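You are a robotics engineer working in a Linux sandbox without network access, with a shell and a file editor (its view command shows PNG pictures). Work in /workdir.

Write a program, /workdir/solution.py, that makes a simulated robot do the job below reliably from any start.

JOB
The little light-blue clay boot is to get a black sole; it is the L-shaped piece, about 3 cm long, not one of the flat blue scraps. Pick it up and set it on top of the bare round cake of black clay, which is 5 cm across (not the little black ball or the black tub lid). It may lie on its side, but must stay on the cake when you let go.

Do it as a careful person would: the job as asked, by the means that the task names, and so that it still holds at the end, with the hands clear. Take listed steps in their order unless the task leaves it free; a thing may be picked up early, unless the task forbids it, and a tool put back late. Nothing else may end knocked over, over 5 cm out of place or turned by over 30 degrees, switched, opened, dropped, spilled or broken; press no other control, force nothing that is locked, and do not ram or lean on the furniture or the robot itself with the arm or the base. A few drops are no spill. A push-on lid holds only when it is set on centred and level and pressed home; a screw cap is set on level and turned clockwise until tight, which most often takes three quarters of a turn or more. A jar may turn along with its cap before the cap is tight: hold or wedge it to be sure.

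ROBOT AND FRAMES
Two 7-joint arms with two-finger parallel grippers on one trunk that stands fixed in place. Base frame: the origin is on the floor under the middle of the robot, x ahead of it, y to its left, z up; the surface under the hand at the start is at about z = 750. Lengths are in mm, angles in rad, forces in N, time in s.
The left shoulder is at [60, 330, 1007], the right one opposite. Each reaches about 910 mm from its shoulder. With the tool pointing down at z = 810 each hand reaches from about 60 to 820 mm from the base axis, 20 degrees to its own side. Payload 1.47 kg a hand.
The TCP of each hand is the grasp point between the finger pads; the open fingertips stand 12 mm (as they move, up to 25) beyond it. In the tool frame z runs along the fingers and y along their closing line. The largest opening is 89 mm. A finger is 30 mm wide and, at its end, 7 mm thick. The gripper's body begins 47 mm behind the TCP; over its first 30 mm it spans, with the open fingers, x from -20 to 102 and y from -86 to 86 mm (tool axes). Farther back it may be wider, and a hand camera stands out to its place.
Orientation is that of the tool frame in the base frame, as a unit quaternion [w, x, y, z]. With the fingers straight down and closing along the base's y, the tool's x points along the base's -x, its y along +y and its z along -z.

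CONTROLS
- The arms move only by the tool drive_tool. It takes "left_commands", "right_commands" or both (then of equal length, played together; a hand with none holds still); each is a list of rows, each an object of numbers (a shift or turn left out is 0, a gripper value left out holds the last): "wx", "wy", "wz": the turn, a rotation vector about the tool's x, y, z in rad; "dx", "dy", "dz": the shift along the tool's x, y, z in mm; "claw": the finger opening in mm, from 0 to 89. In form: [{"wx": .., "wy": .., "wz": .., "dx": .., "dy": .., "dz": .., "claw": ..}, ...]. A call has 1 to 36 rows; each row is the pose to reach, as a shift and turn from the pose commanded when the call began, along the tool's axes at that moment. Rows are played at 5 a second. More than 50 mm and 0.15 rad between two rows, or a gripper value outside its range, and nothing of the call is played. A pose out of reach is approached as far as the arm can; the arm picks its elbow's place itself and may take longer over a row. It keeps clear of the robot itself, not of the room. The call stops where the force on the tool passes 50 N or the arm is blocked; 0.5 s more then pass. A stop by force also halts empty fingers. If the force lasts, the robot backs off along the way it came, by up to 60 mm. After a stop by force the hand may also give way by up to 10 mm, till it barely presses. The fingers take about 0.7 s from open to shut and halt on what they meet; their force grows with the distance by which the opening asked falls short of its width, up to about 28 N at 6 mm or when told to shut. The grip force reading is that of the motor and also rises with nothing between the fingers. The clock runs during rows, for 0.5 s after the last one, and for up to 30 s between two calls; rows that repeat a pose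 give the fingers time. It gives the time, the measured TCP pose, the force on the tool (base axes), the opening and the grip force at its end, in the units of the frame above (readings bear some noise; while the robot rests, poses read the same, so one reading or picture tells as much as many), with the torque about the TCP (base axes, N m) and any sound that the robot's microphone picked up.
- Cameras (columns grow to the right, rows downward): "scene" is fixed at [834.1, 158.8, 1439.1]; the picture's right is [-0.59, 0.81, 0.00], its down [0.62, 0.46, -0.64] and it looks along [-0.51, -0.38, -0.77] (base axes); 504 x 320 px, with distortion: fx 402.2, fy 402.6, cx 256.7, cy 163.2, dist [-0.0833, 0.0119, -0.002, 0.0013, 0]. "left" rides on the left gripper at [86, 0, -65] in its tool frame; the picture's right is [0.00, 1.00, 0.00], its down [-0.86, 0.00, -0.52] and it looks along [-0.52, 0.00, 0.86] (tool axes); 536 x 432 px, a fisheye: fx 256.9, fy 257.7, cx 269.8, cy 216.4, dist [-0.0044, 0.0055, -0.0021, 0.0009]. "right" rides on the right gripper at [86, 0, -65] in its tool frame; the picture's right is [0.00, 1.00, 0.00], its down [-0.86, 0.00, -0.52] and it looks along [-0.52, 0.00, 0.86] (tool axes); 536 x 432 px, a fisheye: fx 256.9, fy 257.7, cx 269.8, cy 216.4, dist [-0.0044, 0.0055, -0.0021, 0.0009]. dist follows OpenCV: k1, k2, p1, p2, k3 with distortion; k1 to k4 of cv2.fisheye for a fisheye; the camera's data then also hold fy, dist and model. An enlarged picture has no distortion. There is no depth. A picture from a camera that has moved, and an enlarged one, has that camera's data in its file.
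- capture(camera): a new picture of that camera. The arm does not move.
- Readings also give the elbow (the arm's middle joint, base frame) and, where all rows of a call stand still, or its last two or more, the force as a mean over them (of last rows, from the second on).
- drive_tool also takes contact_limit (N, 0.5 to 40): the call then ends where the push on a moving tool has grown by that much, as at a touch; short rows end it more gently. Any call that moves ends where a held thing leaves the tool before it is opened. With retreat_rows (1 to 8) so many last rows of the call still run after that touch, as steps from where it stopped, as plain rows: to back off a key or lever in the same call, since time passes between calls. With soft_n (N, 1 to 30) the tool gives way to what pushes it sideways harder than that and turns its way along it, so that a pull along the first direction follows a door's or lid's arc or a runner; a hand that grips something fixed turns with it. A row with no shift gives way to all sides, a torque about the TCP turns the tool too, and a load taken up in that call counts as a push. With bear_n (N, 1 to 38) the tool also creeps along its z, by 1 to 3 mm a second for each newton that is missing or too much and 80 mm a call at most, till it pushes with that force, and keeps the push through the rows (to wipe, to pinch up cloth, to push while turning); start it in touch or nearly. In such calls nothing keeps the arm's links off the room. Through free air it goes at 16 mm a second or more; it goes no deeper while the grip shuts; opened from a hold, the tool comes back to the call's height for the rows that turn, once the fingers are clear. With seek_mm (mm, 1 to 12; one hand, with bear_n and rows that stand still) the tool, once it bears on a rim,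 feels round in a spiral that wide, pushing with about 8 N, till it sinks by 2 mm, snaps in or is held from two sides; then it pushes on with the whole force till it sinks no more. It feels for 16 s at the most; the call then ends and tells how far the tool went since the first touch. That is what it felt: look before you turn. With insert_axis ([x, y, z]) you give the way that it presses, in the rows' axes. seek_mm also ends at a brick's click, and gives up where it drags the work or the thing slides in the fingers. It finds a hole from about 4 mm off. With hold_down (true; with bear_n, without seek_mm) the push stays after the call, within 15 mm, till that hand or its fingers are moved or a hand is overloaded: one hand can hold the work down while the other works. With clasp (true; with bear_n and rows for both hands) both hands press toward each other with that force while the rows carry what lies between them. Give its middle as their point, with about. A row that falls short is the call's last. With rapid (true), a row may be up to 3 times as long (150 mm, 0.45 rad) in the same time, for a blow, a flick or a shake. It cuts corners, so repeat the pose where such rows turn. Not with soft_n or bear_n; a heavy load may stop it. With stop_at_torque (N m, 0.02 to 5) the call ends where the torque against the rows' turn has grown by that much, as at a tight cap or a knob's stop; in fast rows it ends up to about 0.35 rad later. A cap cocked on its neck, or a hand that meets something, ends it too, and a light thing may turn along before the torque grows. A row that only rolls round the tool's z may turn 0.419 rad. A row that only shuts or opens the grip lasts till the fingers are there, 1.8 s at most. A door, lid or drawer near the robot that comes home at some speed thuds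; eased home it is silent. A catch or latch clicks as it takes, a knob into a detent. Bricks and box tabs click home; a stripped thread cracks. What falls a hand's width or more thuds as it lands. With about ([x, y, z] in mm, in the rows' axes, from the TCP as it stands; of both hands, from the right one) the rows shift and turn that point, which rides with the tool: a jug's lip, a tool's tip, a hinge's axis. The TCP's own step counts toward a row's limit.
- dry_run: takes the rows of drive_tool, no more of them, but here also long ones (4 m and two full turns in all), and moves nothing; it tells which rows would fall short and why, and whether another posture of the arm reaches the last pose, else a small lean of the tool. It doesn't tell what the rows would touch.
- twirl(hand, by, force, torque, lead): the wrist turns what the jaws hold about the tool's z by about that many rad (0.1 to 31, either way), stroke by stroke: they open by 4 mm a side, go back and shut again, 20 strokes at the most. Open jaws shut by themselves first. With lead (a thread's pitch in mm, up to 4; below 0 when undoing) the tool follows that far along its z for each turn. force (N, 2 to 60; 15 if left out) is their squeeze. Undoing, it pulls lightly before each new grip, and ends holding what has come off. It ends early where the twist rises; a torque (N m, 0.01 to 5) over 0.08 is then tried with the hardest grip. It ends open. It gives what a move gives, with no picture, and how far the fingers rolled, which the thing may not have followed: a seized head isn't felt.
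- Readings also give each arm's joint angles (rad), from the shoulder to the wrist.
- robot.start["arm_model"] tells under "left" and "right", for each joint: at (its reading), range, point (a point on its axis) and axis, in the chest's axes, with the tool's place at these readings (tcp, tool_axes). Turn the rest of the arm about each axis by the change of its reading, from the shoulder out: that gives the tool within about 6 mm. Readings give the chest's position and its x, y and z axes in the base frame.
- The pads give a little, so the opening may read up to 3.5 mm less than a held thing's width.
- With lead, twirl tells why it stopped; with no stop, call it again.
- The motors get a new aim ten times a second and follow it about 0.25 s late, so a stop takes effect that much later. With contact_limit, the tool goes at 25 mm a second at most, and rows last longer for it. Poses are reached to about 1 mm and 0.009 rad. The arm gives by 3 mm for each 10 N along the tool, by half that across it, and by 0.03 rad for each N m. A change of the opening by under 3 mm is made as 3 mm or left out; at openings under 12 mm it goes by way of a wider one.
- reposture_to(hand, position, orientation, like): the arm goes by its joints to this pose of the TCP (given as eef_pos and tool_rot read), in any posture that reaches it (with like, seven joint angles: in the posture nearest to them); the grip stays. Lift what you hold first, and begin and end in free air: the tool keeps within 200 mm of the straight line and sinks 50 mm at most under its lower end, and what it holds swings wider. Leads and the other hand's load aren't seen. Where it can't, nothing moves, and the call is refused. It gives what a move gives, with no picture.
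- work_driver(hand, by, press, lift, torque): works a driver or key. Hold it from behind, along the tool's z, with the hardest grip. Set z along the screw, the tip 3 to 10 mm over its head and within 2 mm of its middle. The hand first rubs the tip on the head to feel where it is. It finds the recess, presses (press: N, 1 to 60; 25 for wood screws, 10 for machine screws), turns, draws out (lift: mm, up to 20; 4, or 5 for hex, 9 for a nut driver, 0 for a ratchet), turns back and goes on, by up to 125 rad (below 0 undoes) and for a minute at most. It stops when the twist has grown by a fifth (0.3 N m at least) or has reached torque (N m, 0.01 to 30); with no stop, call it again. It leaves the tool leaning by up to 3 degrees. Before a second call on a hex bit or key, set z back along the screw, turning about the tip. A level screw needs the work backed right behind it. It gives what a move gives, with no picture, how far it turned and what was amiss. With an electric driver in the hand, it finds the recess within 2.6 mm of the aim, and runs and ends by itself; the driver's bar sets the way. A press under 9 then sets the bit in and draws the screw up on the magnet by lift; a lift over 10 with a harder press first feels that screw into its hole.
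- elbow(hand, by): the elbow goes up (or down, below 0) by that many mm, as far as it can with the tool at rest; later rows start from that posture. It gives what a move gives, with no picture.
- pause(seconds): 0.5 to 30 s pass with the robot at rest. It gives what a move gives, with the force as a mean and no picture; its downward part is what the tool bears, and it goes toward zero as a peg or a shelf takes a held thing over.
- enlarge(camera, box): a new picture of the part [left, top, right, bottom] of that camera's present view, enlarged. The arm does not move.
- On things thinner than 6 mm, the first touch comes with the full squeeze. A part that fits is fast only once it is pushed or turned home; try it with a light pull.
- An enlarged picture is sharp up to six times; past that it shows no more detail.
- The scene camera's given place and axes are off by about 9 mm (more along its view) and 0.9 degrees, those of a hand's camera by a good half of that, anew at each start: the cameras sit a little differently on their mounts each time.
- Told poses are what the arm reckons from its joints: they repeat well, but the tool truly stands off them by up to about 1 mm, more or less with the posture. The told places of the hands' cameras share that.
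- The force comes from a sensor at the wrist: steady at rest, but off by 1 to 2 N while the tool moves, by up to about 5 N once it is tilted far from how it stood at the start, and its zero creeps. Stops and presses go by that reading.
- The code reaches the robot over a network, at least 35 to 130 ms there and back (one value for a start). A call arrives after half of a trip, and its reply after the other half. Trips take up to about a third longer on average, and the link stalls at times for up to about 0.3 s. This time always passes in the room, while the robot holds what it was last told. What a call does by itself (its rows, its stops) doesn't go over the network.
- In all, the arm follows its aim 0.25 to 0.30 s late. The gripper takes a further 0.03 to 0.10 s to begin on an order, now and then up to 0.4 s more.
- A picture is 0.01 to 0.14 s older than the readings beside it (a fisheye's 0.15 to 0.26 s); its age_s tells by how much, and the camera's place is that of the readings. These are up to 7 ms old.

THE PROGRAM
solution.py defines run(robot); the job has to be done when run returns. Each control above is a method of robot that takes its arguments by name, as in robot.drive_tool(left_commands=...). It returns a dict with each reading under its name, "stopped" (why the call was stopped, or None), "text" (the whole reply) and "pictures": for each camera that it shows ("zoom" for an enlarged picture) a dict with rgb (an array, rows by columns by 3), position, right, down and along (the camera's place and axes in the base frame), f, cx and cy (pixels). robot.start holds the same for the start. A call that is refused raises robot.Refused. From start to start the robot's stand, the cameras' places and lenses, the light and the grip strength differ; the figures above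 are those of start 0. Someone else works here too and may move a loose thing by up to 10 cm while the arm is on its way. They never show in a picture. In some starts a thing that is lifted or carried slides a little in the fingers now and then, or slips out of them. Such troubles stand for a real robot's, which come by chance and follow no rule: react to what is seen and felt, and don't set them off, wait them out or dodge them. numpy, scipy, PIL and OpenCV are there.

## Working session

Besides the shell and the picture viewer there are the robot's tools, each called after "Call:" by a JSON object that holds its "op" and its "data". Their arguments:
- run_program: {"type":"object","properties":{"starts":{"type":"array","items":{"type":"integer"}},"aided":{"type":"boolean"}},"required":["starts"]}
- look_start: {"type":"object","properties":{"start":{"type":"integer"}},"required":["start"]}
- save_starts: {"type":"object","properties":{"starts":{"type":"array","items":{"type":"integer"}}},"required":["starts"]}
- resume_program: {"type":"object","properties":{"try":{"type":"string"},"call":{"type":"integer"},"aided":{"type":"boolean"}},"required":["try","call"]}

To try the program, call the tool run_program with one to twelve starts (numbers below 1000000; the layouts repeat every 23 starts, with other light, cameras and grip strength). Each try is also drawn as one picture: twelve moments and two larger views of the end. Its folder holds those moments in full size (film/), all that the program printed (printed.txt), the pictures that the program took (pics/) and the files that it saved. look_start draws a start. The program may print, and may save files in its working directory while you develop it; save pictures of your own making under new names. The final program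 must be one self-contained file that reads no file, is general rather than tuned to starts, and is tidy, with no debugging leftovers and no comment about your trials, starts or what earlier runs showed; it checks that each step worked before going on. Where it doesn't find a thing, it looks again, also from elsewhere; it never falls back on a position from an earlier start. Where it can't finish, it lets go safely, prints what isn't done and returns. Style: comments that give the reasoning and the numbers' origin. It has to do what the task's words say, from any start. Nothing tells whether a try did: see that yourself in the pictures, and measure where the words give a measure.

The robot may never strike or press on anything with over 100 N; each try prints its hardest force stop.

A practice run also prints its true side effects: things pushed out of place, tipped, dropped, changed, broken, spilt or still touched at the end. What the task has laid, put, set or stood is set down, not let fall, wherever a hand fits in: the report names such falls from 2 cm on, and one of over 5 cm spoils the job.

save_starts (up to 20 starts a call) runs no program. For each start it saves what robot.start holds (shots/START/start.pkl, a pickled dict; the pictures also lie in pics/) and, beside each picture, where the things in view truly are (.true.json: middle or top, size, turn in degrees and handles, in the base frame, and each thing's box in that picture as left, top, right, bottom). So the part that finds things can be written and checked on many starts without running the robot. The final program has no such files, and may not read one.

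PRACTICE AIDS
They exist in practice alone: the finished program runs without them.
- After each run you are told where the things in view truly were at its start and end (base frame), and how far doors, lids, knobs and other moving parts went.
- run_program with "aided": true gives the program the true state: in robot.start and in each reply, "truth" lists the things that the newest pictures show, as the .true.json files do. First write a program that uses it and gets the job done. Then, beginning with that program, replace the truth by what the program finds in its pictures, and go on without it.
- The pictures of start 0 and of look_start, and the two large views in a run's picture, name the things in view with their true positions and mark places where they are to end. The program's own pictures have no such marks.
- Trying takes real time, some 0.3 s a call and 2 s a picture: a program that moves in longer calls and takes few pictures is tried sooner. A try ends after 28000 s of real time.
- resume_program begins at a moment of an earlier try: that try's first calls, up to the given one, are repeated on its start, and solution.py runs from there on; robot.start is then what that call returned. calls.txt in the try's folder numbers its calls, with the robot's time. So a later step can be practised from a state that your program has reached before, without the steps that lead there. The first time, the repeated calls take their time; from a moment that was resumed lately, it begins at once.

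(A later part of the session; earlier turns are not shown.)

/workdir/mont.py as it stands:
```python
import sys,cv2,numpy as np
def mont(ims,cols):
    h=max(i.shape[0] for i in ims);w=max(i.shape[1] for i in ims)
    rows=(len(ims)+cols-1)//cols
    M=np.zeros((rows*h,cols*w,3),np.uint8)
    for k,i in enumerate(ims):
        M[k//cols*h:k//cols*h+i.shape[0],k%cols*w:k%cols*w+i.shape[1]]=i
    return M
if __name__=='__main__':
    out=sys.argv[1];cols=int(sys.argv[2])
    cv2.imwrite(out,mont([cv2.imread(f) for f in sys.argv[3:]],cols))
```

View /workdir/v/a.png

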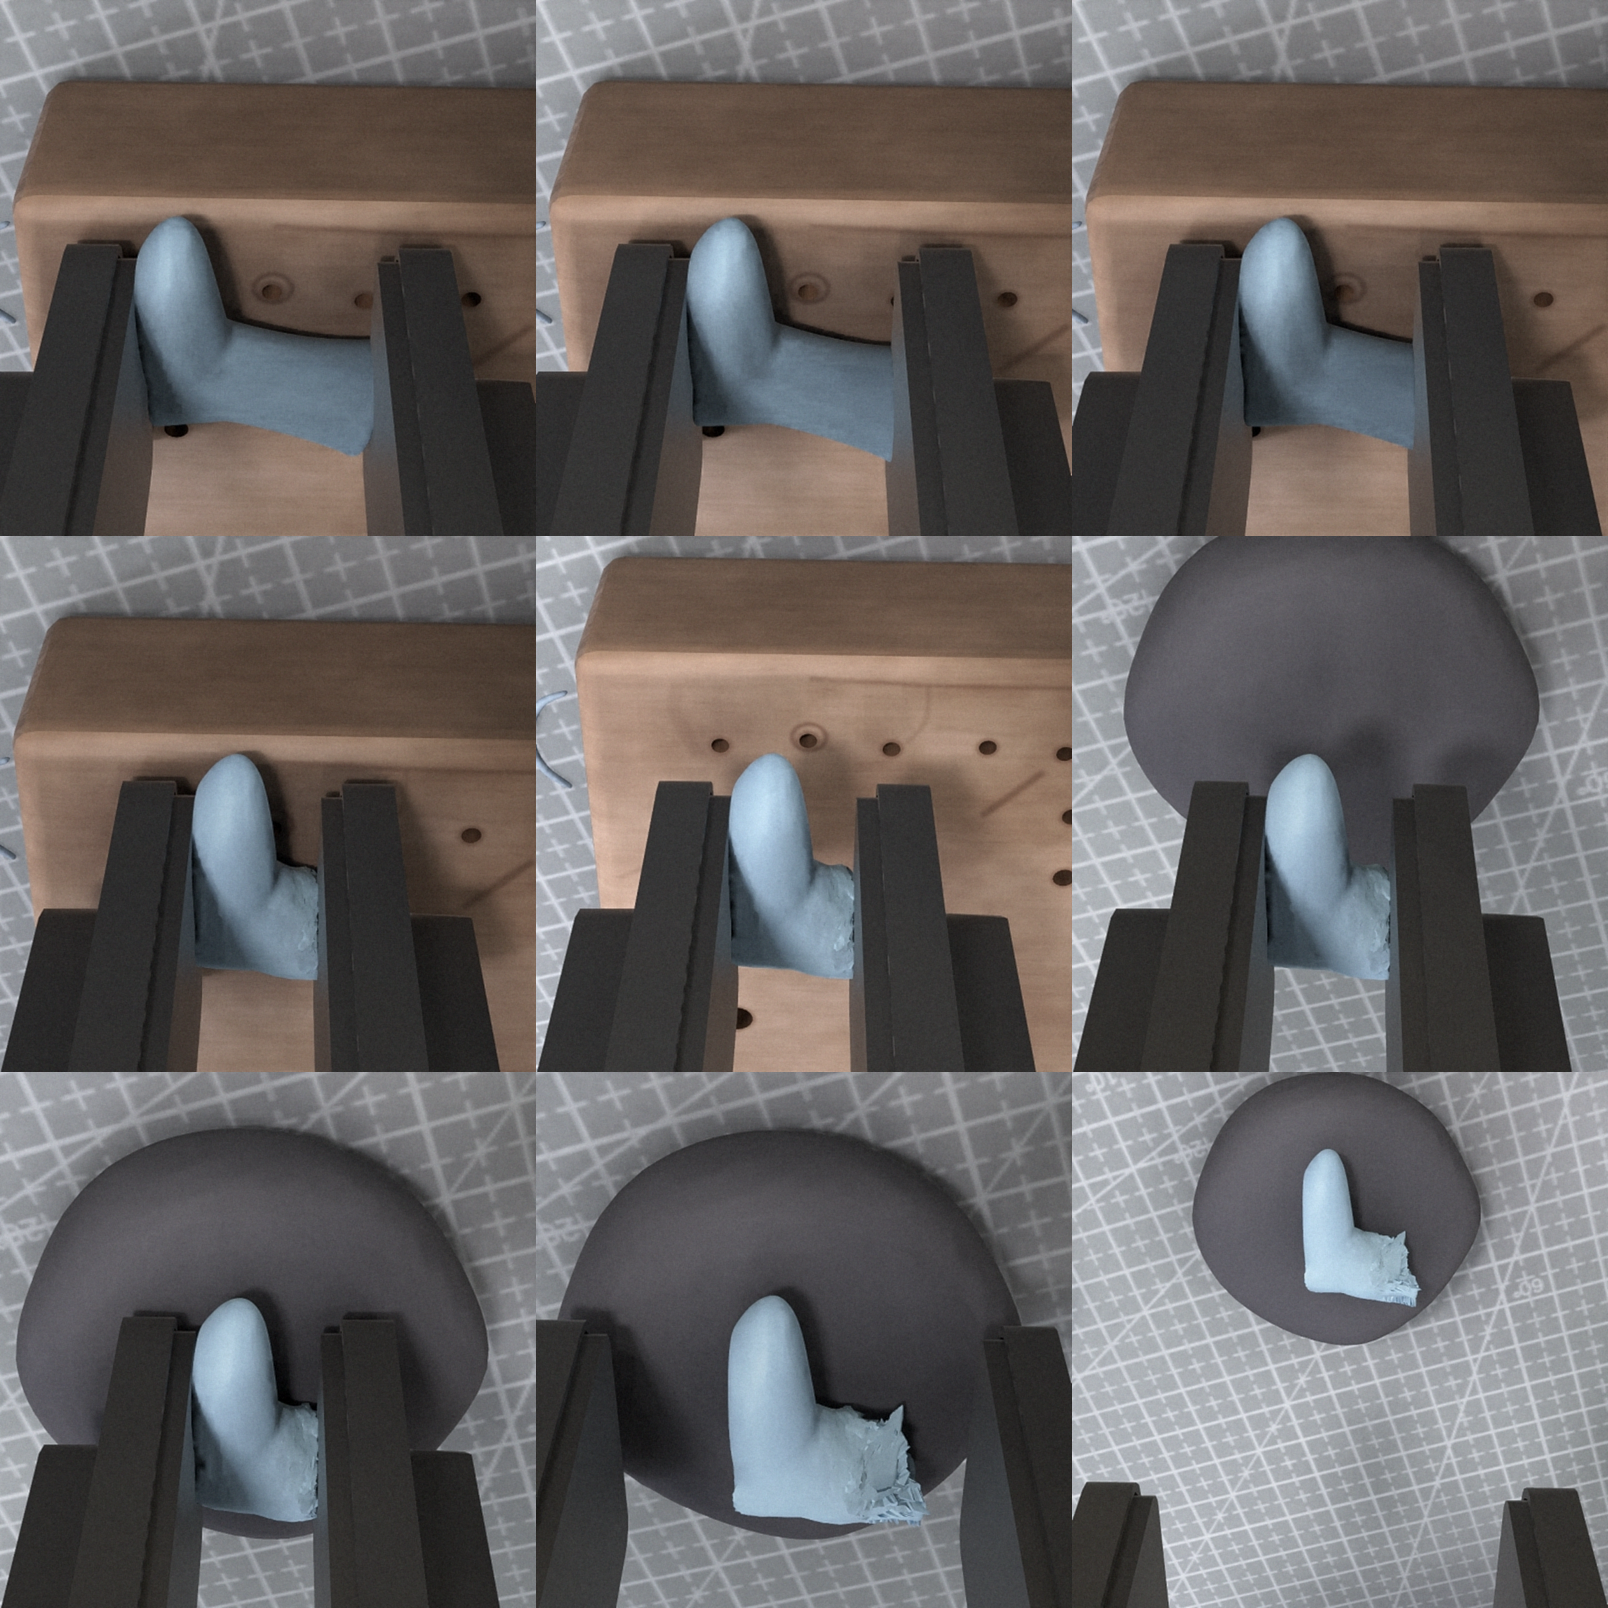

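```bash
cd /workdir; cat > dev_head.py <<'E'
import numpy as np, pickle, cv2
from scipy.spatial.transform import Rotation as Rot
def R_of(q): return Rot.from_quat([q[1],q[2],q[3],q[0]]).as_matrix()
def down(yaw,tilt=0):
    return Rot.from_euler('z',yaw).as_matrix()@np.diag([-1.,1,-1])@Rot.from_euler('y',tilt).as_matrix()
class A:
    def __init__(s,robot):
        s.r=robot; s.last=robot.start
        s.p=np.array(robot.start['right_eef_pos']); s.R=R_of(robot.start['right_tool_rot'])
    def go(s,p,R,claw=None,step=40,hold=2,**k):
        d=s.R.T@(np.array(p)-s.p); w=Rot.from_matrix(s.R.T@R).as_rotvec()
        n=max(1,int(np.ceil(max(np.linalg.norm(d)/step,np.linalg.norm(w)/0.13))))
        rows=[]
        for i in list(range(1,n+1))+[n]*hold:
            f=i/n
            row=dict(zip(['dx','dy','dz','wx','wy','wz'],map(float,np.r_[d*f,w*f])))
            if claw is not None: row['claw']=claw
            rows.append(row)
        r=s.last=s.r.drive_tool(right_commands=rows,**k)
        s.p=np.array(p,float); s.R=R
        if r['stopped']: s.p=np.array(r['right_eef_pos'])
        print(r['clock'],np.round(p,1),claw,'->',r['right_eef_pos'],r['right_contact_force'],r.get('right_mean force'),r['right_opening'],r['right_gripper_force'],(r['stopped'] or '')[:70])
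        return s.last
def show(r):
    for t in r['truth']:
        if 'boot' in t['name']: print('   ',t['centre'],t['corners'],t['top_z'],t.get('box'))
LEFT={0:454.6,1:459.6,2:505.1,3:452.2,4:461.3,5:458.7,6:457.6,7:538.7,8:462.3,9:457.8,10:459.0,11:453.2}
def which(robot):
    return min(LEFT,key=lambda k:abs(LEFT[k]-robot.start['left_eef_pos'][0]))
def truth(r,n):
    return np.array([t for t in r['truth'] if n in t['name']][0]['centre'])
E
cp dev_head.py solution.py; cat >> solution.py <<'E'
def run(robot):
    a=A(robot)
    k=which(robot)
    cl=[20,19,18,17,16,15][k%6]
    print('START',k,cl)
    b=truth(robot.start,'boot'); c=truth(robot.start,'lump')
    R=down(np.radians(-18))
    a.go([540,b[1],900],R,claw=34)
    a.go([b[0]+7,b[1]+3,860],R)
    r=robot.enlarge(camera='right',box=[225,180,315,270]); show(r)
    b=truth(r,'boot')
    g=b+[7,3,0]
    a.go([g[0],g[1],812],R)
    a.go([g[0],g[1],785],R,step=2,contact_limit=2,hold=0)
    a.go(a.p+[0,0,2],R)
    a.go(a.p,R,claw=cl,hold=4)
    show(robot.enlarge(camera='right',box=[225,215,315,305]))
    a.go(a.p+[0,0,15],R,step=3)
    r=robot.enlarge(camera='right',box=[225,215,315,305]); show(r)
    c=truth(r,'lump') if any('lump' in t['name'] for t in r['truth']) else c
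    a.go([c[0]+2,c[1],a.p[2]],R,step=15)
    show(robot.enlarge(camera='right',box=[225,215,315,305]))
    a.go([a.p[0],a.p[1],801],R,step=2)
    a.go(a.p,R,claw=36)
    a.go(a.p+[0,0,60],R,step=10)
    show(robot.enlarge(camera='right',box=[225,180,315,270]))
E
```

```text
(no output)
```

Call:
{"op": "run_program", "data": {"starts": [0,1,2,3,4,5], "aided": true}}

```text
start 0: the program ran to its end; ended at 22 s after 16 calls; force stops 0; side effects: none; picture: runs/006_start0/film.png
truly, at the start (base frame, mm): smooth clay boot middle [663.0, -139.0, 783.0]; black clay lump middle [530.0, -110.0, 764.0]; blue clay ball middle [515.0, 85.0, 769.0]; white work tile middle [545.0, 110.0, 753.0], turned -88.0 degrees; pink clay ball middle [580.0, 145.0, 768.0]; black clay ball middle [588.0, 75.0, 765.0]; green modelling tool middle [533.0, -278.0, 756.0], turned 37.0 degrees; clear clay roller middle [545.0, 213.0, 762.0], turned -89.0 degrees; steel detail rod middle [594.0, -320.0, 756.0], turned 36.0 degrees; lamp head middle [702.0, -340.0, 1115.0], turned to 15.0 degrees (shut 0.0, open 30.0); tablet next key middle [607.0, -518.0, 852.0], slid to -0.0 (shut 0.0, open 1.0); tablet back key middle [595.0, -506.0, 827.0], slid to -0.0 (shut 0.0, open 1.0); big clay offcut middle [602.0, -277.0, 755.0]; pointed clay offcut middle [535.0, -179.0, 755.0]; tablet power key middle [577.0, -487.0, 787.0], slid to -0.0 (shut 0.0, open 1.0); white tablet middle [658.0, -444.0, 818.0], turned -136.0 degrees
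truly, at the end (base frame, mm): smooth clay boot middle [663.0, -144.0, 783.0]; black clay lump middle [530.0, -110.0, 764.0]; pointed clay offcut middle [535.0, -179.0, 755.0]; clay trimming middle [505.0, -244.0, 754.0], turned -90.0 degrees; oval clay offcut middle [648.0, -186.0, 755.0]; pink clay bead middle [720.0, -107.0, 837.0], turned -108.0 degrees; grey craft mat middle [615.0, -249.0, 751.0], turned -90.0 degrees; green modelling tool middle [533.0, -278.0, 756.0], turned 37.0 degrees; pink bead stick middle [721.0, -107.0, 796.0], turned -108.0 degrees; wooden drying board middle [718.0, -94.0, 765.0], turned -108.0 degrees; big clay offcut middle [602.0, -277.0, 755.0]; beige clay bead middle [736.0, -62.0, 837.0], turned -108.0 degrees; black clay ball middle [588.0, 75.0, 765.0]; blue clay ball middle [515.0, 85.0, 769.0]; beige bead stick middle [736.0, -61.0, 796.0], turned -108.0 degrees; white work tile middle [545.0, 110.0, 753.0], turned -88.0 degrees
truly, parts that move: lamp head turns from 0 (shut) to 30 (open) degrees: 15 at the start, 15 to 15 on the way, 15 at the end; tablet next key slides from 0 (shut) to 1 (open) mm: -0 at the start, -0 to -0 on the way, -0 at the end; tablet back key slides from 0 (shut) to 1 (open) mm: -0 at the start, -0 to -0 on the way, -0 at the end; tablet power key slides from 0 (shut) to 1 (open) mm: -0 at the start, -0 to -0 on the way, -0 at the end
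START 0 20
2.2 [ 540. -139.  900.] 34 -> [540.2, -138.7, 900.1] [-0.3, -0.1, 0.2] [0.13, 0.42, -0.08] 34.0 0.1 
4.0 [ 670. -136.  860.] None -> [670.6, -135.8, 860.0] [-0.1, -0.1, 0.3] [0.35, 0.12, 0.02] 34.0 0.1 
    [663.0, -139.0, 783.0] [[676.0, -135.0, 783.0], [651.0, -136.0, 783.0], [649.0, -138.0, 784.0], [670.0, -147.0, 785.0]] 789.0 None
5.4 [ 670. -136.  812.] None -> [670.2, -136.3, 812.3] [-0.1, -0.2, 0.2] [0.09, 0.01, -0.08] 34.0 0.0 
7.4 [ 670. -136.  785.] None -> [670.5, -135.5, 802.7] [-0.1, -0.1, 0.1] None 34.0 0.0 stopped in row 7 (right hand): the force on the tool changed by as muc
8.5 [ 670.5 -135.5  804.7] None -> [670.6, -135.6, 804.8] [0.1, -0.2, 0.0] [-0.07, -0.18, -0.01] 34.0 0.1 
10.3 [ 670.5 -135.5  804.7] 20 -> [669.9, -135.8, 804.6] [0.0, -0.2, -0.2] [-0.06, -0.06, -0.09] 20.1 0.1 
    [664.0, -139.0, 783.0] [[677.0, -135.0, 783.0], [652.0, -135.0, 783.0], [650.0, -137.0, 784.0], [670.0, -146.0, 785.0]] 789.0 None
12.3 [ 670.5 -135.5  819.7] None -> [669.8, -136.0, 820.3] [-0.1, -0.1, 0.0] [-0.05, -0.08, -0.05] 20.1 0.2 
    [663.0, -144.0, 783.0] [[675.0, -140.0, 783.0], [650.0, -141.0, 783.0], [649.0, -145.0, 783.0], [669.0, -152.0, 785.0]] 789.0 None
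15.3 [ 532.  -110.   819.7] None -> [531.7, -110.9, 819.5] [-0.2, 0.0, 0.0] [-0.26, -0.16, -0.06] 20.1 0.0 
    [663.0, -144.0, 783.0] [[675.0, -140.0, 783.0], [650.0, -141.0, 783.0], [649.0, -145.0, 783.0], [669.0, -152.0, 785.0]] 789.0 None
18.3 [ 532. -110.  801.] None -> [531.9, -110.4, 800.6] [-0.1, 0.2, -0.1] [-0.01, 0.17, 0.01] 20.1 0.0 
19.6 [ 532. -110.  801.] 36 -> [531.9, -110.4, 800.6] [0.1, 0.1, 0.1] [-0.04, 0.13, -0.02] 36.0 0.1 
21.8 [ 532. -110.  861.] None -> [531.8, -110.4, 860.9] [-0.3, -0.2, -0.1] [-0.4, -0.12, 0.06] 36.0 0.1 
    [663.0, -144.0, 783.0] [[675.0, -140.0, 783.0], [650.0, -141.0, 783.0], [649.0, -145.0, 783.0], [669.0, -152.0, 785.0]] 789.0 None

start 1: the program ran to its end; ended at 23 s after 16 calls; force stops 0; side effects: none; picture: runs/006_start1/film.png
truly, at the start (base frame, mm): smooth clay boot middle [663.0, -239.0, 783.0]; black clay lump middle [530.0, -210.0, 764.0]; blue clay ball middle [515.0, -15.0, 769.0]; clear clay roller middle [545.0, 113.0, 762.0], turned -89.0 degrees; pink clay ball middle [580.0, 45.0, 768.0]; white work tile middle [545.0, 10.0, 753.0], turned -88.0 degrees; black clay ball middle [588.0, -25.0, 765.0]; clear rolling paddle middle [515.0, 195.0, 767.0], turned -94.0 degrees; lamp head middle [702.0, -440.0, 1115.0], turned to 15.0 degrees (shut 0.0, open 30.0); white clay tub lid middle [700.0, 90.0, 792.0], turned -90.0 degrees; blue clay tub lid middle [695.0, -15.0, 792.0], turned -98.0 degrees; kitchen scale tare button middle [622.0, 211.0, 769.0], slid to -0.0 (shut 0.0, open 2.0); offcut tub lid middle [510.0, 305.0, 792.0], turned -82.0 degrees; white clay tub middle [700.0, 90.0, 772.0], turned -90.0 degrees; blue clay tub middle [695.0, -15.0, 772.0], turned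 -98.0 degrees; offcut tub middle [510.0, 305.0, 772.0], turned -82.0 degrees
truly, at the end (base frame, mm): smooth clay boot middle [663.0, -244.0, 783.0]; black clay lump middle [530.0, -210.0, 764.0]; pointed clay offcut middle [535.0, -279.0, 755.0]; clay trimming middle [505.0, -344.0, 754.0], turned -90.0 degrees; pink clay bead middle [720.0, -207.0, 837.0], turned -108.0 degrees; grey craft mat middle [615.0, -349.0, 751.0], turned -90.0 degrees; green modelling tool middle [533.0, -378.0, 756.0], turned 37.0 degrees; pink bead stick middle [721.0, -207.0, 796.0], turned -108.0 degrees; wooden drying board middle [718.0, -194.0, 765.0], turned -108.0 degrees; big clay offcut middle [602.0, -377.0, 755.0]; black clay ball middle [588.0, -25.0, 765.0]; blue clay ball middle [515.0, -15.0, 769.0]; clear clay roller middle [545.0, 113.0, 762.0], turned -89.0 degrees; pink clay ball middle [580.0, 45.0, 768.0]; white work tile middle [545.0, 10.0, 753.0], turned -88.0 degrees; steel detail rod middle [594.0, -420.0, 756.0], turned 36.0 degrees
truly, parts that move: lamp head turns from 0 (shut) to 30 (open) degrees: 15 at the start, 15 to 15 on the way, 15 at the end; kitchen scale tare button slides from 0 (shut) to 2 (open) mm: -0 at the start, -0 to -0 on the way, -0 at the end
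START 1 19
2.4 [ 540. -239.  900.] 34 -> [539.7, -238.7, 900.1] [0.1, 0.1, 0.1] [0.52, 0.46, -0.2] 34.1 0.1 
4.2 [ 670. -236.  860.] None -> [669.6, -236.2, 860.1] [-0.1, 0.1, 0.0] [0.26, 0.21, 0.1] 34.1 0.0 
    [663.0, -239.0, 783.0] [[676.0, -235.0, 783.0], [651.0, -236.0, 783.0], [649.0, -238.0, 784.0], [670.0, -247.0, 785.0]] 789.0 None
5.7 [ 670. -236.  812.] None -> [669.7, -235.7, 811.8] [0.1, 0.0, 0.1] [0.14, 0.1, -0.12] 34.1 0.0 
7.6 [ 670. -236.  785.] None -> [669.8, -236.0, 802.5] [0.0, 0.0, 0.6] None 34.1 0.0 stopped in row 7 (right hand): the force on the tool changed by as muc
8.8 [ 669.8 -236.   804.5] None -> [670.0, -235.9, 804.7] [0.1, 0.1, 0.0] [0.05, 0.18, 0.13] 34.1 0.1 
10.6 [ 669.8 -236.   804.5] 19 -> [670.0, -235.9, 804.7] [0.0, 0.1, 0.2] [0.04, 0.1, 0.09] 18.9 0.1 
    [664.0, -238.0, 783.0] [[677.0, -235.0, 783.0], [652.0, -234.0, 783.0], [650.0, -236.0, 784.0], [670.0, -246.0, 785.0]] 789.0 None
12.7 [ 669.8 -236.   819.5] None -> [669.7, -235.9, 819.3] [-0.1, 0.1, 0.1] [0.05, 0.04, -0.04] 18.9 0.1 
    [663.0, -244.0, 783.0] [[675.0, -239.0, 783.0], [650.0, -241.0, 783.0], [648.0, -243.0, 784.0], [670.0, -251.0, 785.0]] 789.0 None
15.8 [ 532.  -210.   819.5] None -> [532.3, -210.2, 819.5] [0.0, 0.1, 0.0] [-0.14, 0.03, 0.03] 18.9 0.0 
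    [663.0, -244.0, 783.0] [[675.0, -239.0, 783.0], [650.0, -241.0, 783.0], [648.0, -243.0, 784.0], [670.0, -251.0, 785.0]] 789.0 None
18.9 [ 532. -210.  801.] None -> [532.1, -210.1, 800.7] [0.1, 0.3, 0.3] [0.07, 0.25, 0.28] 18.9 0.0 
20.3 [ 532. -210.  801.] 36 -> [532.1, -210.1, 800.7] [0.1, 0.3, 0.2] [0.1, 0.25, 0.26] 36.0 0.0 
22.5 [ 532. -210.  861.] None -> [532.0, -210.4, 861.0] [-0.1, 0.1, 0.1] [-0.08, 0.09, 0.28] 36.0 0.0 
    [663.0, -244.0, 783.0] [[675.0, -239.0, 783.0], [650.0, -241.0, 783.0], [648.0, -243.0, 784.0], [670.0, -251.0, 785.0]] 789.0 None

start 2: the program ran to its end; ended at 25 s after 16 calls; force stops 0; side effects: none; picture: runs/006_start2/film.png
truly, at the start (base frame, mm): smooth clay boot middle [663.0, -189.0, 783.0]; black clay lump middle [530.0, -160.0, 764.0]; lamp head middle [702.0, -390.0, 1115.0], turned to 15.0 degrees (shut 0.0, open 30.0); tablet next key middle [607.0, -568.0, 852.0], slid to -0.0 (shut 0.0, open 1.0); tablet back key middle [595.0, -556.0, 827.0], slid to -0.0 (shut 0.0, open 1.0); white tablet middle [658.0, -494.0, 818.0], turned -136.0 degrees; tablet holder middle [661.0, -497.0, 817.0], turned to 0.1 degrees (shut 0.0, open -45.0); tablet power key middle [577.0, -537.0, 787.0], slid to -0.0 (shut 0.0, open 1.0); steel detail rod middle [594.0, -370.0, 756.0], turned 36.0 degrees; green modelling tool middle [533.0, -328.0, 756.0], turned 37.0 degrees; pink tablet case middle [627.0, -462.0, 756.0], turned -136.0 degrees; big clay offcut middle [602.0, -327.0, 755.0]; tablet case stand middle [674.0, -511.0, 794.0], turned to 0.0 degrees (shut 0.0, open -40.0); grey craft mat middle [615.0, -299.0, 751.0], turned -90.0 degrees; bead bowl middle [490.0, -590.0, 767.0], turned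 -90.0 degrees; blue clay ball middle [515.0, 35.0, 769.0]
truly, at the end (base frame, mm): smooth clay boot middle [663.0, -190.0, 783.0]; black clay lump middle [530.0, -160.0, 764.0]; pointed clay offcut middle [535.0, -229.0, 755.0]; clay trimming middle [505.0, -294.0, 754.0], turned -90.0 degrees; oval clay offcut middle [648.0, -236.0, 755.0]; pink clay bead middle [720.0, -157.0, 837.0], turned -108.0 degrees; grey craft mat middle [615.0, -299.0, 751.0], turned -90.0 degrees; green modelling tool middle [533.0, -328.0, 756.0], turned 37.0 degrees; pink bead stick middle [721.0, -157.0, 796.0], turned -108.0 degrees; wooden drying board middle [718.0, -144.0, 765.0], turned -108.0 degrees; big clay offcut middle [602.0, -327.0, 755.0]; beige clay bead middle [735.0, -112.0, 837.0], turned -108.0 degrees; black clay ball middle [588.0, 25.0, 765.0]; blue clay ball middle [515.0, 35.0, 769.0]; beige bead stick middle [736.0, -111.0, 796.0], turned -108.0 degrees; white work tile middle [545.0, 60.0, 753.0], turned -88.0 degrees
truly, parts that move: lamp head turns from 0 (shut) to 30 (open) degrees: 15 at the start, 15 to 15 on the way, 15 at the end; tablet next key slides from 0 (shut) to 1 (open) mm: -0 at the start, -0 to -0 on the way, -0 at the end; tablet back key slides from 0 (shut) to 1 (open) mm: -0 at the start, -0 to -0 on the way, -0 at the end; tablet holder turns from 0 (shut) to -45 (open) degrees: 0.1 at the start, 0.1 to 0.1 on the way, 0.1 at the end; tablet power key slides from 0 (shut) to 1 (open) mm: -0 at the start, -0 to -0 on the way, -0 at the end; tablet case stand turns from 0 (shut) to -40 (open) degrees: 0 at the start, 0 to 0 on the way, 0 at the end
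START 2 18
4.3 [ 540. -189.  900.] 34 -> [539.9, -188.8, 900.6] [0.0, -0.2, 0.0] [0.01, 0.33, -0.19] 33.9 0.2 
5.9 [ 670. -186.  860.] None -> [656.3, -186.6, 864.3] [-0.4, 0.3, -0.2] None 33.9 0.1 
    [663.0, -189.0, 783.0] [[676.0, -185.0, 783.0], [651.0, -186.0, 783.0], [649.0, -188.0, 784.0], [670.0, -197.0, 785.0]] 789.0 None
7.4 [ 670. -186.  812.] None -> [656.0, -186.4, 815.9] [-0.1, -0.2, 0.0] [0.05, -0.11, -0.16] 33.9 0.1 
9.9 [ 670. -186.  785.] None -> [656.3, -186.6, 802.5] [-0.2, 0.0, 0.1] None 33.9 0.1 stopped in row 9 (right hand): the force on the tool changed by as muc
11.1 [ 656.3 -186.6  804.5] None -> [656.6, -186.1, 804.6] [0.0, -0.1, 0.1] [-0.03, -0.08, 0.01] 33.9 0.1 
12.9 [ 656.3 -186.6  804.5] 18 -> [656.7, -186.1, 804.6] [0.1, 0.0, 0.0] [-0.02, -0.03, -0.01] 17.8 0.0 
    [663.0, -190.0, 783.0] [[675.0, -187.0, 783.0], [650.0, -187.0, 783.0], [648.0, -189.0, 784.0], [669.0, -198.0, 785.0]] 789.0 None
15.0 [ 656.3 -186.6  819.5] None -> [656.4, -186.3, 819.5] [0.1, -0.2, -0.3] [0.05, -0.19, -0.19] 17.8 0.0 
    [663.0, -190.0, 783.0] [[675.0, -187.0, 783.0], [650.0, -187.0, 783.0], [648.0, -189.0, 784.0], [669.0, -198.0, 785.0]] 789.0 None
17.9 [ 532.  -160.   819.5] None -> [531.6, -159.8, 819.5] [0.1, 0.0, -0.1] [-0.17, 0.07, -0.02] 17.8 0.0 
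    [663.0, -190.0, 783.0] [[675.0, -187.0, 783.0], [650.0, -187.0, 783.0], [648.0, -189.0, 784.0], [669.0, -198.0, 785.0]] 789.0 None
21.0 [ 532. -160.  801.] None -> [532.1, -160.0, 801.0] [-0.2, -0.2, -0.1] [-0.13, -0.12, -0.07] 17.8 0.2 
22.4 [ 532. -160.  801.] 36 -> [532.1, -159.9, 801.0] [-0.1, -0.1, 0.0] [-0.13, -0.13, -0.06] 36.0 0.1 
24.7 [ 532. -160.  861.] None -> [531.7, -160.3, 861.1] [-0.3, 0.3, 0.1] [-0.35, 0.11, 0.09] 36.0 0.0 
    [663.0, -190.0, 783.0] [[675.0, -187.0, 783.0], [650.0, -187.0, 783.0], [648.0, -189.0, 784.0], [669.0, -198.0, 785.0]] 789.0 None

start 3: the program ran to its end; ended at 24 s after 16 calls; force stops 0; side effects: none; picture: runs/006_start3/film.png
truly, at the start (base frame, mm): smooth clay boot middle [663.0, -139.0, 783.0]; black clay lump middle [530.0, -110.0, 764.0]; tablet next key middle [607.0, -518.0, 852.0], slid to -0.0 (shut 0.0, open 1.0); tablet back key middle [595.0, -506.0, 827.0], slid to -0.0 (shut 0.0, open 1.0); green modelling tool middle [533.0, -278.0, 756.0], turned 37.0 degrees; tablet power key middle [577.0, -487.0, 787.0], slid to -0.0 (shut 0.0, open 1.0); steel detail rod middle [594.0, -320.0, 756.0], turned 36.0 degrees; blue clay ball middle [515.0, 85.0, 769.0]; white tablet middle [658.0, -444.0, 818.0], turned -136.0 degrees; bead bowl middle [490.0, -540.0, 767.0], turned -90.0 degrees; tablet holder middle [661.0, -447.0, 817.0], turned to 0.1 degrees (shut 0.0, open -45.0); big clay offcut middle [602.0, -277.0, 755.0]; white work tile middle [545.0, 110.0, 753.0], turned -88.0 degrees; lamp head middle [702.0, -340.0, 1115.0], turned to 15.0 degrees (shut 0.0, open 30.0); pink tablet case middle [627.0, -412.0, 756.0], turned -136.0 degrees; pink clay ball middle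 [580.0, 145.0, 768.0]
truly, at the end (base frame, mm): smooth clay boot middle [661.0, -141.0, 783.0]; black clay lump middle [530.0, -110.0, 764.0]; pointed clay offcut middle [535.0, -179.0, 755.0]; clay trimming middle [505.0, -244.0, 754.0], turned -90.0 degrees; oval clay offcut middle [648.0, -186.0, 755.0]; pink clay bead middle [720.0, -107.0, 837.0], turned -108.0 degrees; grey craft mat middle [615.0, -249.0, 751.0], turned -90.0 degrees; green modelling tool middle [533.0, -278.0, 756.0], turned 37.0 degrees; pink bead stick middle [721.0, -107.0, 796.0], turned -108.0 degrees; wooden drying board middle [718.0, -94.0, 765.0], turned -108.0 degrees; big clay offcut middle [602.0, -277.0, 755.0]; beige clay bead middle [735.0, -62.0, 837.0], turned -108.0 degrees; black clay ball middle [588.0, 75.0, 765.0]; blue clay ball middle [515.0, 85.0, 769.0]; beige bead stick middle [736.0, -61.0, 796.0], turned -108.0 degrees; white work tile middle [545.0, 110.0, 753.0], turned -88.0 degrees
truly, parts that move: tablet next key slides from 0 (shut) to 1 (open) mm: -0 at the start, -0 to -0 on the way, -0 at the end; tablet back key slides from 0 (shut) to 1 (open) mm: -0 at the start, -0 to -0 on the way, -0 at the end; tablet power key slides from 0 (shut) to 1 (open) mm: -0 at the start, -0 to -0 on the way, -0 at the end; tablet holder turns from 0 (shut) to -45 (open) degrees: 0.1 at the start, 0.1 to 0.1 on the way, 0.1 at the end; lamp head turns from 0 (shut) to 30 (open) degrees: 15 at the start, 15 to 15 on the way, 15 at the end
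START 3 17
2.4 [ 540. -139.  900.] 34 -> [540.1, -138.9, 900.4] [-0.1, 0.2, -0.3] [0.43, 0.33, -0.29] 34.3 0.0 
4.3 [ 670. -136.  860.] None -> [670.1, -136.1, 860.6] [0.0, 0.1, 0.0] [0.55, 0.12, -0.13] 34.3 0.0 
    [663.0, -139.0, 783.0] [[676.0, -135.0, 783.0], [651.0, -136.0, 783.0], [649.0, -138.0, 784.0], [670.0, -147.0, 785.0]] 789.0 None
5.8 [ 670. -136.  812.] None -> [669.9, -135.8, 812.3] [0.0, -0.2, -0.4] [0.14, -0.01, -0.29] 34.3 0.0 
7.8 [ 670. -136.  785.] None -> [670.0, -135.7, 803.4] [-0.3, 0.1, 0.3] None 34.3 0.5 stopped in row 7 (right hand): the force on the tool changed by as muc
9.1 [ 670.  -135.7  805.4] None -> [670.2, -135.8, 805.3] [0.2, -0.2, 0.1] [-0.02, -0.09, -0.02] 34.3 0.1 
11.1 [ 670.  -135.7  805.4] 17 -> [670.1, -135.8, 805.3] [0.0, 0.0, 0.0] [-0.03, -0.14, -0.03] 17.2 0.1 
    [665.0, -136.0, 783.0] [[677.0, -133.0, 783.0], [652.0, -132.0, 783.0], [650.0, -134.0, 784.0], [671.0, -144.0, 785.0]] 789.0 None
13.3 [ 670.  -135.7  820.4] None -> [669.7, -135.3, 820.7] [-0.2, 0.1, 0.0] [-0.06, 0.26, -0.13] 17.2 0.1 
    [661.0, -141.0, 783.0] [[674.0, -139.0, 783.0], [649.0, -135.0, 783.0], [647.0, -137.0, 784.0], [666.0, -149.0, 785.0]] 789.0 None
16.5 [ 532.  -110.   820.4] None -> [532.2, -110.4, 819.5] [0.3, 0.0, -0.3] [-0.08, 0.1, -0.13] 17.2 0.0 
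    [661.0, -141.0, 783.0] [[674.0, -139.0, 783.0], [649.0, -135.0, 783.0], [647.0, -137.0, 784.0], [666.0, -149.0, 785.0]] 789.0 None
19.7 [ 532. -110.  801.] None -> [532.3, -110.2, 800.2] [0.0, 0.0, 0.1] [0.07, -0.02, 0.05] 17.2 0.1 
21.6 [ 532. -110.  801.] 36 -> [532.3, -110.3, 800.3] [0.1, 0.0, 0.1] [0.03, -0.03, 0.04] 36.3 0.1 
23.8 [ 532. -110.  861.] None -> [531.8, -109.9, 860.9] [0.1, 0.1, -0.1] [-0.11, 0.12, 0.12] 36.3 0.0 
    [661.0, -141.0, 783.0] [[674.0, -139.0, 783.0], [649.0, -135.0, 783.0], [647.0, -137.0, 784.0], [666.0, -149.0, 785.0]] 789.0 None

start 4: the program ran to its end; ended at 22 s after 16 calls; force stops 0; side effects: none; picture: runs/006_start4/film.png
truly, at the start (base frame, mm): smooth clay boot middle [663.0, -239.0, 783.0]; black clay lump middle [530.0, -210.0, 764.0]; blue clay ball middle [515.0, -15.0, 769.0]; white work tile middle [545.0, 10.0, 753.0], turned -88.0 degrees; pink clay ball middle [580.0, 45.0, 768.0]; clear clay roller middle [545.0, 113.0, 762.0], turned -89.0 degrees; black clay ball middle [588.0, -25.0, 765.0]; lamp head middle [702.0, -440.0, 1115.0], turned to 15.0 degrees (shut 0.0, open 30.0); clear rolling paddle middle [515.0, 195.0, 767.0], turned -94.0 degrees; blue clay tub lid middle [695.0, -15.0, 792.0], turned -98.0 degrees; white clay tub lid middle [700.0, 90.0, 792.0], turned -90.0 degrees; blue clay tub middle [695.0, -15.0, 772.0], turned -98.0 degrees; kitchen scale tare button middle [622.0, 211.0, 769.0], slid to -0.0 (shut 0.0, open 2.0); white clay tub middle [700.0, 90.0, 772.0], turned -90.0 degrees; green modelling tool middle [533.0, -378.0, 756.0], turned 37.0 degrees; offcut tub lid middle [510.0, 305.0, 792.0], turned -82.0 degrees
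truly, at the end (base frame, mm): smooth clay boot middle [525.0, -210.0, 780.0]; black clay lump middle [530.0, -210.0, 764.0]; pointed clay offcut middle [535.0, -279.0, 755.0]; clay trimming middle [505.0, -344.0, 754.0], turned -90.0 degrees; oval clay offcut middle [648.0, -286.0, 755.0]; pink clay bead middle [720.0, -207.0, 837.0], turned -108.0 degrees; grey craft mat middle [615.0, -349.0, 751.0], turned -90.0 degrees; green modelling tool middle [533.0, -378.0, 756.0], turned 37.0 degrees; pink bead stick middle [721.0, -207.0, 796.0], turned -108.0 degrees; wooden drying board middle [718.0, -194.0, 765.0], turned -108.0 degrees; beige clay bead middle [736.0, -161.0, 837.0], turned -108.0 degrees; big clay offcut middle [602.0, -377.0, 755.0]; black clay ball middle [588.0, -25.0, 765.0]; blue clay ball middle [515.0, -15.0, 769.0]; white work tile middle [545.0, 10.0, 753.0], turned -88.0 degrees; pink clay ball middle [580.0, 45.0, 768.0]
truly, parts that move: lamp head turns from 0 (shut) to 30 (open) degrees: 15 at the start, 15 to 15 on the way, 15 at the end; kitchen scale tare button slides from 0 (shut) to 2 (open) mm: -0 at the start, -0 to -0 on the way, -0 at the end
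START 4 16
2.2 [ 540. -239.  900.] 34 -> [540.3, -239.3, 899.4] [-0.1, -0.1, -0.2] [0.18, 0.24, -0.42] 34.1 0.1 
4.0 [ 670. -236.  860.] None -> [669.9, -236.6, 860.0] [0.0, -0.2, -0.1] [0.45, 0.08, 0.1] 34.1 0.1 
    [663.0, -239.0, 783.0] [[676.0, -235.0, 783.0], [651.0, -236.0, 783.0], [649.0, -238.0, 784.0], [670.0, -247.0, 785.0]] 789.0 None
5.4 [ 670. -236.  812.] None -> [670.2, -236.7, 812.2] [0.1, -0.3, -0.1] [0.04, -0.15, -0.27] 34.1 0.0 
7.5 [ 670. -236.  785.] None -> [670.8, -236.5, 801.4] [0.0, -0.2, 0.5] None 34.1 0.1 stopped in row 8 (right hand): the force on the tool changed by as muc
8.7 [ 670.8 -236.5  803.4] None -> [670.6, -236.7, 803.4] [0.0, -0.1, 0.1] [-0.03, -0.19, -0.02] 34.1 0.0 
10.4 [ 670.8 -236.5  803.4] 16 -> [670.6, -236.7, 803.3] [-0.2, -0.1, 0.0] [0.0, -0.2, -0.01] 16.1 0.0 
    [665.0, -236.0, 783.0] [[677.0, -233.0, 783.0], [652.0, -232.0, 783.0], [650.0, -234.0, 784.0], [671.0, -244.0, 785.0]] 789.0 None
12.5 [ 670.8 -236.5  818.4] None -> [670.2, -236.3, 818.5] [0.0, -0.1, -0.2] [-0.03, -0.04, -0.24] 16.1 0.1 
    [664.0, -236.0, 798.0] [[677.0, -232.0, 798.0], [652.0, -232.0, 798.0], [650.0, -234.0, 799.0], [671.0, -243.0, 800.0]] 804.0 None
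15.6 [ 532.  -210.   818.4] None -> [531.5, -209.8, 818.3] [0.0, -0.2, -0.3] [-0.12, -0.25, -0.07] 16.1 0.0 
    [526.0, -209.0, 798.0] [[538.0, -206.0, 797.0], [513.0, -205.0, 797.0], [511.0, -207.0, 799.0], [532.0, -217.0, 800.0]] 804.0 None
18.4 [ 532. -210.  801.] None -> [531.6, -209.6, 800.7] [-0.1, -0.1, 0.0] [0.12, -0.12, 0.02] 16.1 0.1 
19.8 [ 532. -210.  801.] 36 -> [531.6, -209.6, 800.7] [0.2, -0.1, -0.1] [0.15, -0.16, 0.01] 36.0 0.0 
22.0 [ 532. -210.  861.] None -> [531.7, -209.8, 860.8] [-0.1, 0.1, -0.4] [-0.1, -0.07, -0.11] 36.0 0.1 
    [525.0, -210.0, 780.0] [[536.0, -204.0, 780.0], [511.0, -209.0, 781.0], [510.0, -211.0, 780.0], [532.0, -216.0, 778.0]] 786.0 None

start 5: the program ran to its end; ended at 23 s after 16 calls; force stops 0; side effects: none; picture: runs/006_start5/film.png
truly, at the start (base frame, mm): smooth clay boot middle [663.0, -189.0, 783.0]; black clay lump middle [530.0, -160.0, 764.0]; blue clay ball middle [515.0, 35.0, 769.0]; white work tile middle [545.0, 60.0, 753.0], turned -88.0 degrees; pink clay ball middle [580.0, 95.0, 768.0]; clear clay roller middle [545.0, 163.0, 762.0], turned -89.0 degrees; black clay ball middle [588.0, 25.0, 765.0]; clear rolling paddle middle [515.0, 245.0, 767.0], turned -94.0 degrees; blue clay tub lid middle [695.0, 35.0, 792.0], turned -98.0 degrees; white clay tub lid middle [700.0, 140.0, 792.0], turned -90.0 degrees; blue clay tub middle [695.0, 35.0, 772.0], turned -98.0 degrees; lamp head middle [702.0, -390.0, 1115.0], turned to 15.0 degrees (shut 0.0, open 30.0); white clay tub middle [700.0, 140.0, 772.0], turned -90.0 degrees; kitchen scale tare button middle [622.0, 261.0, 769.0], slid to -0.0 (shut 0.0, open 2.0); offcut tub lid middle [510.0, 355.0, 792.0], turned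 -82.0 degrees; green modelling tool middle [533.0, -328.0, 756.0], turned 37.0 degrees
truly, at the end (base frame, mm): smooth clay boot middle [527.0, -160.0, 780.0]; black clay lump middle [530.0, -160.0, 764.0]; pointed clay offcut middle [535.0, -229.0, 755.0]; clay trimming middle [505.0, -294.0, 754.0], turned -90.0 degrees; oval clay offcut middle [648.0, -236.0, 755.0]; pink clay bead middle [720.0, -157.0, 837.0], turned -108.0 degrees; grey craft mat middle [615.0, -299.0, 751.0], turned -90.0 degrees; green modelling tool middle [533.0, -328.0, 756.0], turned 37.0 degrees; pink bead stick middle [721.0, -157.0, 796.0], turned -108.0 degrees; wooden drying board middle [718.0, -144.0, 765.0], turned -108.0 degrees; big clay offcut middle [602.0, -327.0, 755.0]; beige clay bead middle [735.0, -112.0, 837.0], turned -108.0 degrees; black clay ball middle [588.0, 25.0, 765.0]; blue clay ball middle [515.0, 35.0, 769.0]; white work tile middle [545.0, 60.0, 753.0], turned -88.0 degrees; pink clay ball middle [580.0, 95.0, 768.0]
truly, parts that move: lamp head turns from 0 (shut) to 30 (open) degrees: 15 at the start, 15 to 15 on the way, 15 at the end; kitchen scale tare button slides from 0 (shut) to 2 (open) mm: -0 at the start, -0 to -0 on the way, -0 at the end
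START 5 15
2.3 [ 540. -189.  900.] 34 -> [539.7, -189.3, 900.2] [0.0, -0.2, 0.0] [0.7, 0.19, -0.33] 33.9 0.1 
4.2 [ 670. -186.  860.] None -> [669.5, -186.5, 859.6] [-0.2, 0.0, -0.1] [0.44, 0.01, -0.04] 33.9 0.2 
    [663.0, -189.0, 783.0] [[676.0, -185.0, 783.0], [651.0, -186.0, 783.0], [649.0, -188.0, 784.0], [670.0, -197.0, 785.0]] 789.0 None
5.8 [ 670. -186.  812.] None -> [669.5, -186.8, 812.2] [-0.1, 0.0, 0.0] [0.07, 0.17, -0.24] 33.9 0.1 
7.8 [ 670. -186.  785.] None -> [669.8, -186.4, 802.8] [-0.4, -0.3, 0.7] None 33.9 0.2 stopped in row 7 (right hand): the force on the tool changed by as muc
9.1 [ 669.8 -186.4  804.8] None -> [670.1, -186.1, 805.0] [0.0, 0.0, 0.1] [0.03, 0.01, 0.09] 33.9 0.1 
10.9 [ 669.8 -186.4  804.8] 15 -> [670.1, -186.2, 804.9] [0.1, 0.1, 0.0] [0.07, 0.0, 0.09] 14.7 0.0 
    [665.0, -187.0, 783.0] [[677.0, -183.0, 783.0], [652.0, -182.0, 783.0], [650.0, -184.0, 784.0], [671.0, -194.0, 785.0]] 789.0 None
13.1 [ 669.8 -186.4  819.8] None -> [669.8, -186.0, 819.9] [0.1, 0.1, -0.1] [0.05, 0.02, 0.06] 14.7 0.0 
    [664.0, -186.0, 798.0] [[677.0, -183.0, 797.0], [652.0, -182.0, 798.0], [650.0, -184.0, 799.0], [671.0, -194.0, 800.0]] 804.0 None
16.3 [ 532.  -160.   819.8] None -> [532.2, -160.1, 819.3] [0.2, 0.0, 0.2] [0.08, 0.02, 0.08] 14.7 0.2 
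    [527.0, -160.0, 798.0] [[539.0, -157.0, 797.0], [514.0, -156.0, 798.0], [512.0, -158.0, 799.0], [533.0, -168.0, 800.0]] 804.0 None
19.5 [ 532. -160.  801.] None -> [532.8, -159.9, 801.1] [-0.1, -0.1, 0.2] [-0.07, -0.06, 0.31] 15.0 0.5 
21.0 [ 532. -160.  801.] 36 -> [532.8, -159.9, 801.1] [-0.1, -0.1, 0.3] [-0.11, -0.03, 0.21] 36.0 0.1 
23.3 [ 532. -160.  861.] None -> [531.9, -159.6, 860.8] [0.1, -0.1, 0.1] [-0.02, -0.12, 0.1] 36.0 0.1 
    [527.0, -160.0, 780.0] [[540.0, -157.0, 780.0], [515.0, -156.0, 779.0], [513.0, -158.0, 781.0], [533.0, -168.0, 778.0]] 786.0 None
```

```bash
cd /workdir; python3 - <<'E'
import glob,cv2
from mont import mont
ims=[]
for s in [0,2,3,4,5]:
    for f in sorted(glob.glob(f'runs/006_start{s}/pics/*_zoom.png')):
        ims.append(cv2.resize(cv2.imread(f),(360,360),interpolation=cv2.INTER_AREA))
cv2.imwrite('v/a.png',mont(ims,5))
E
```

```text
(no output)
```

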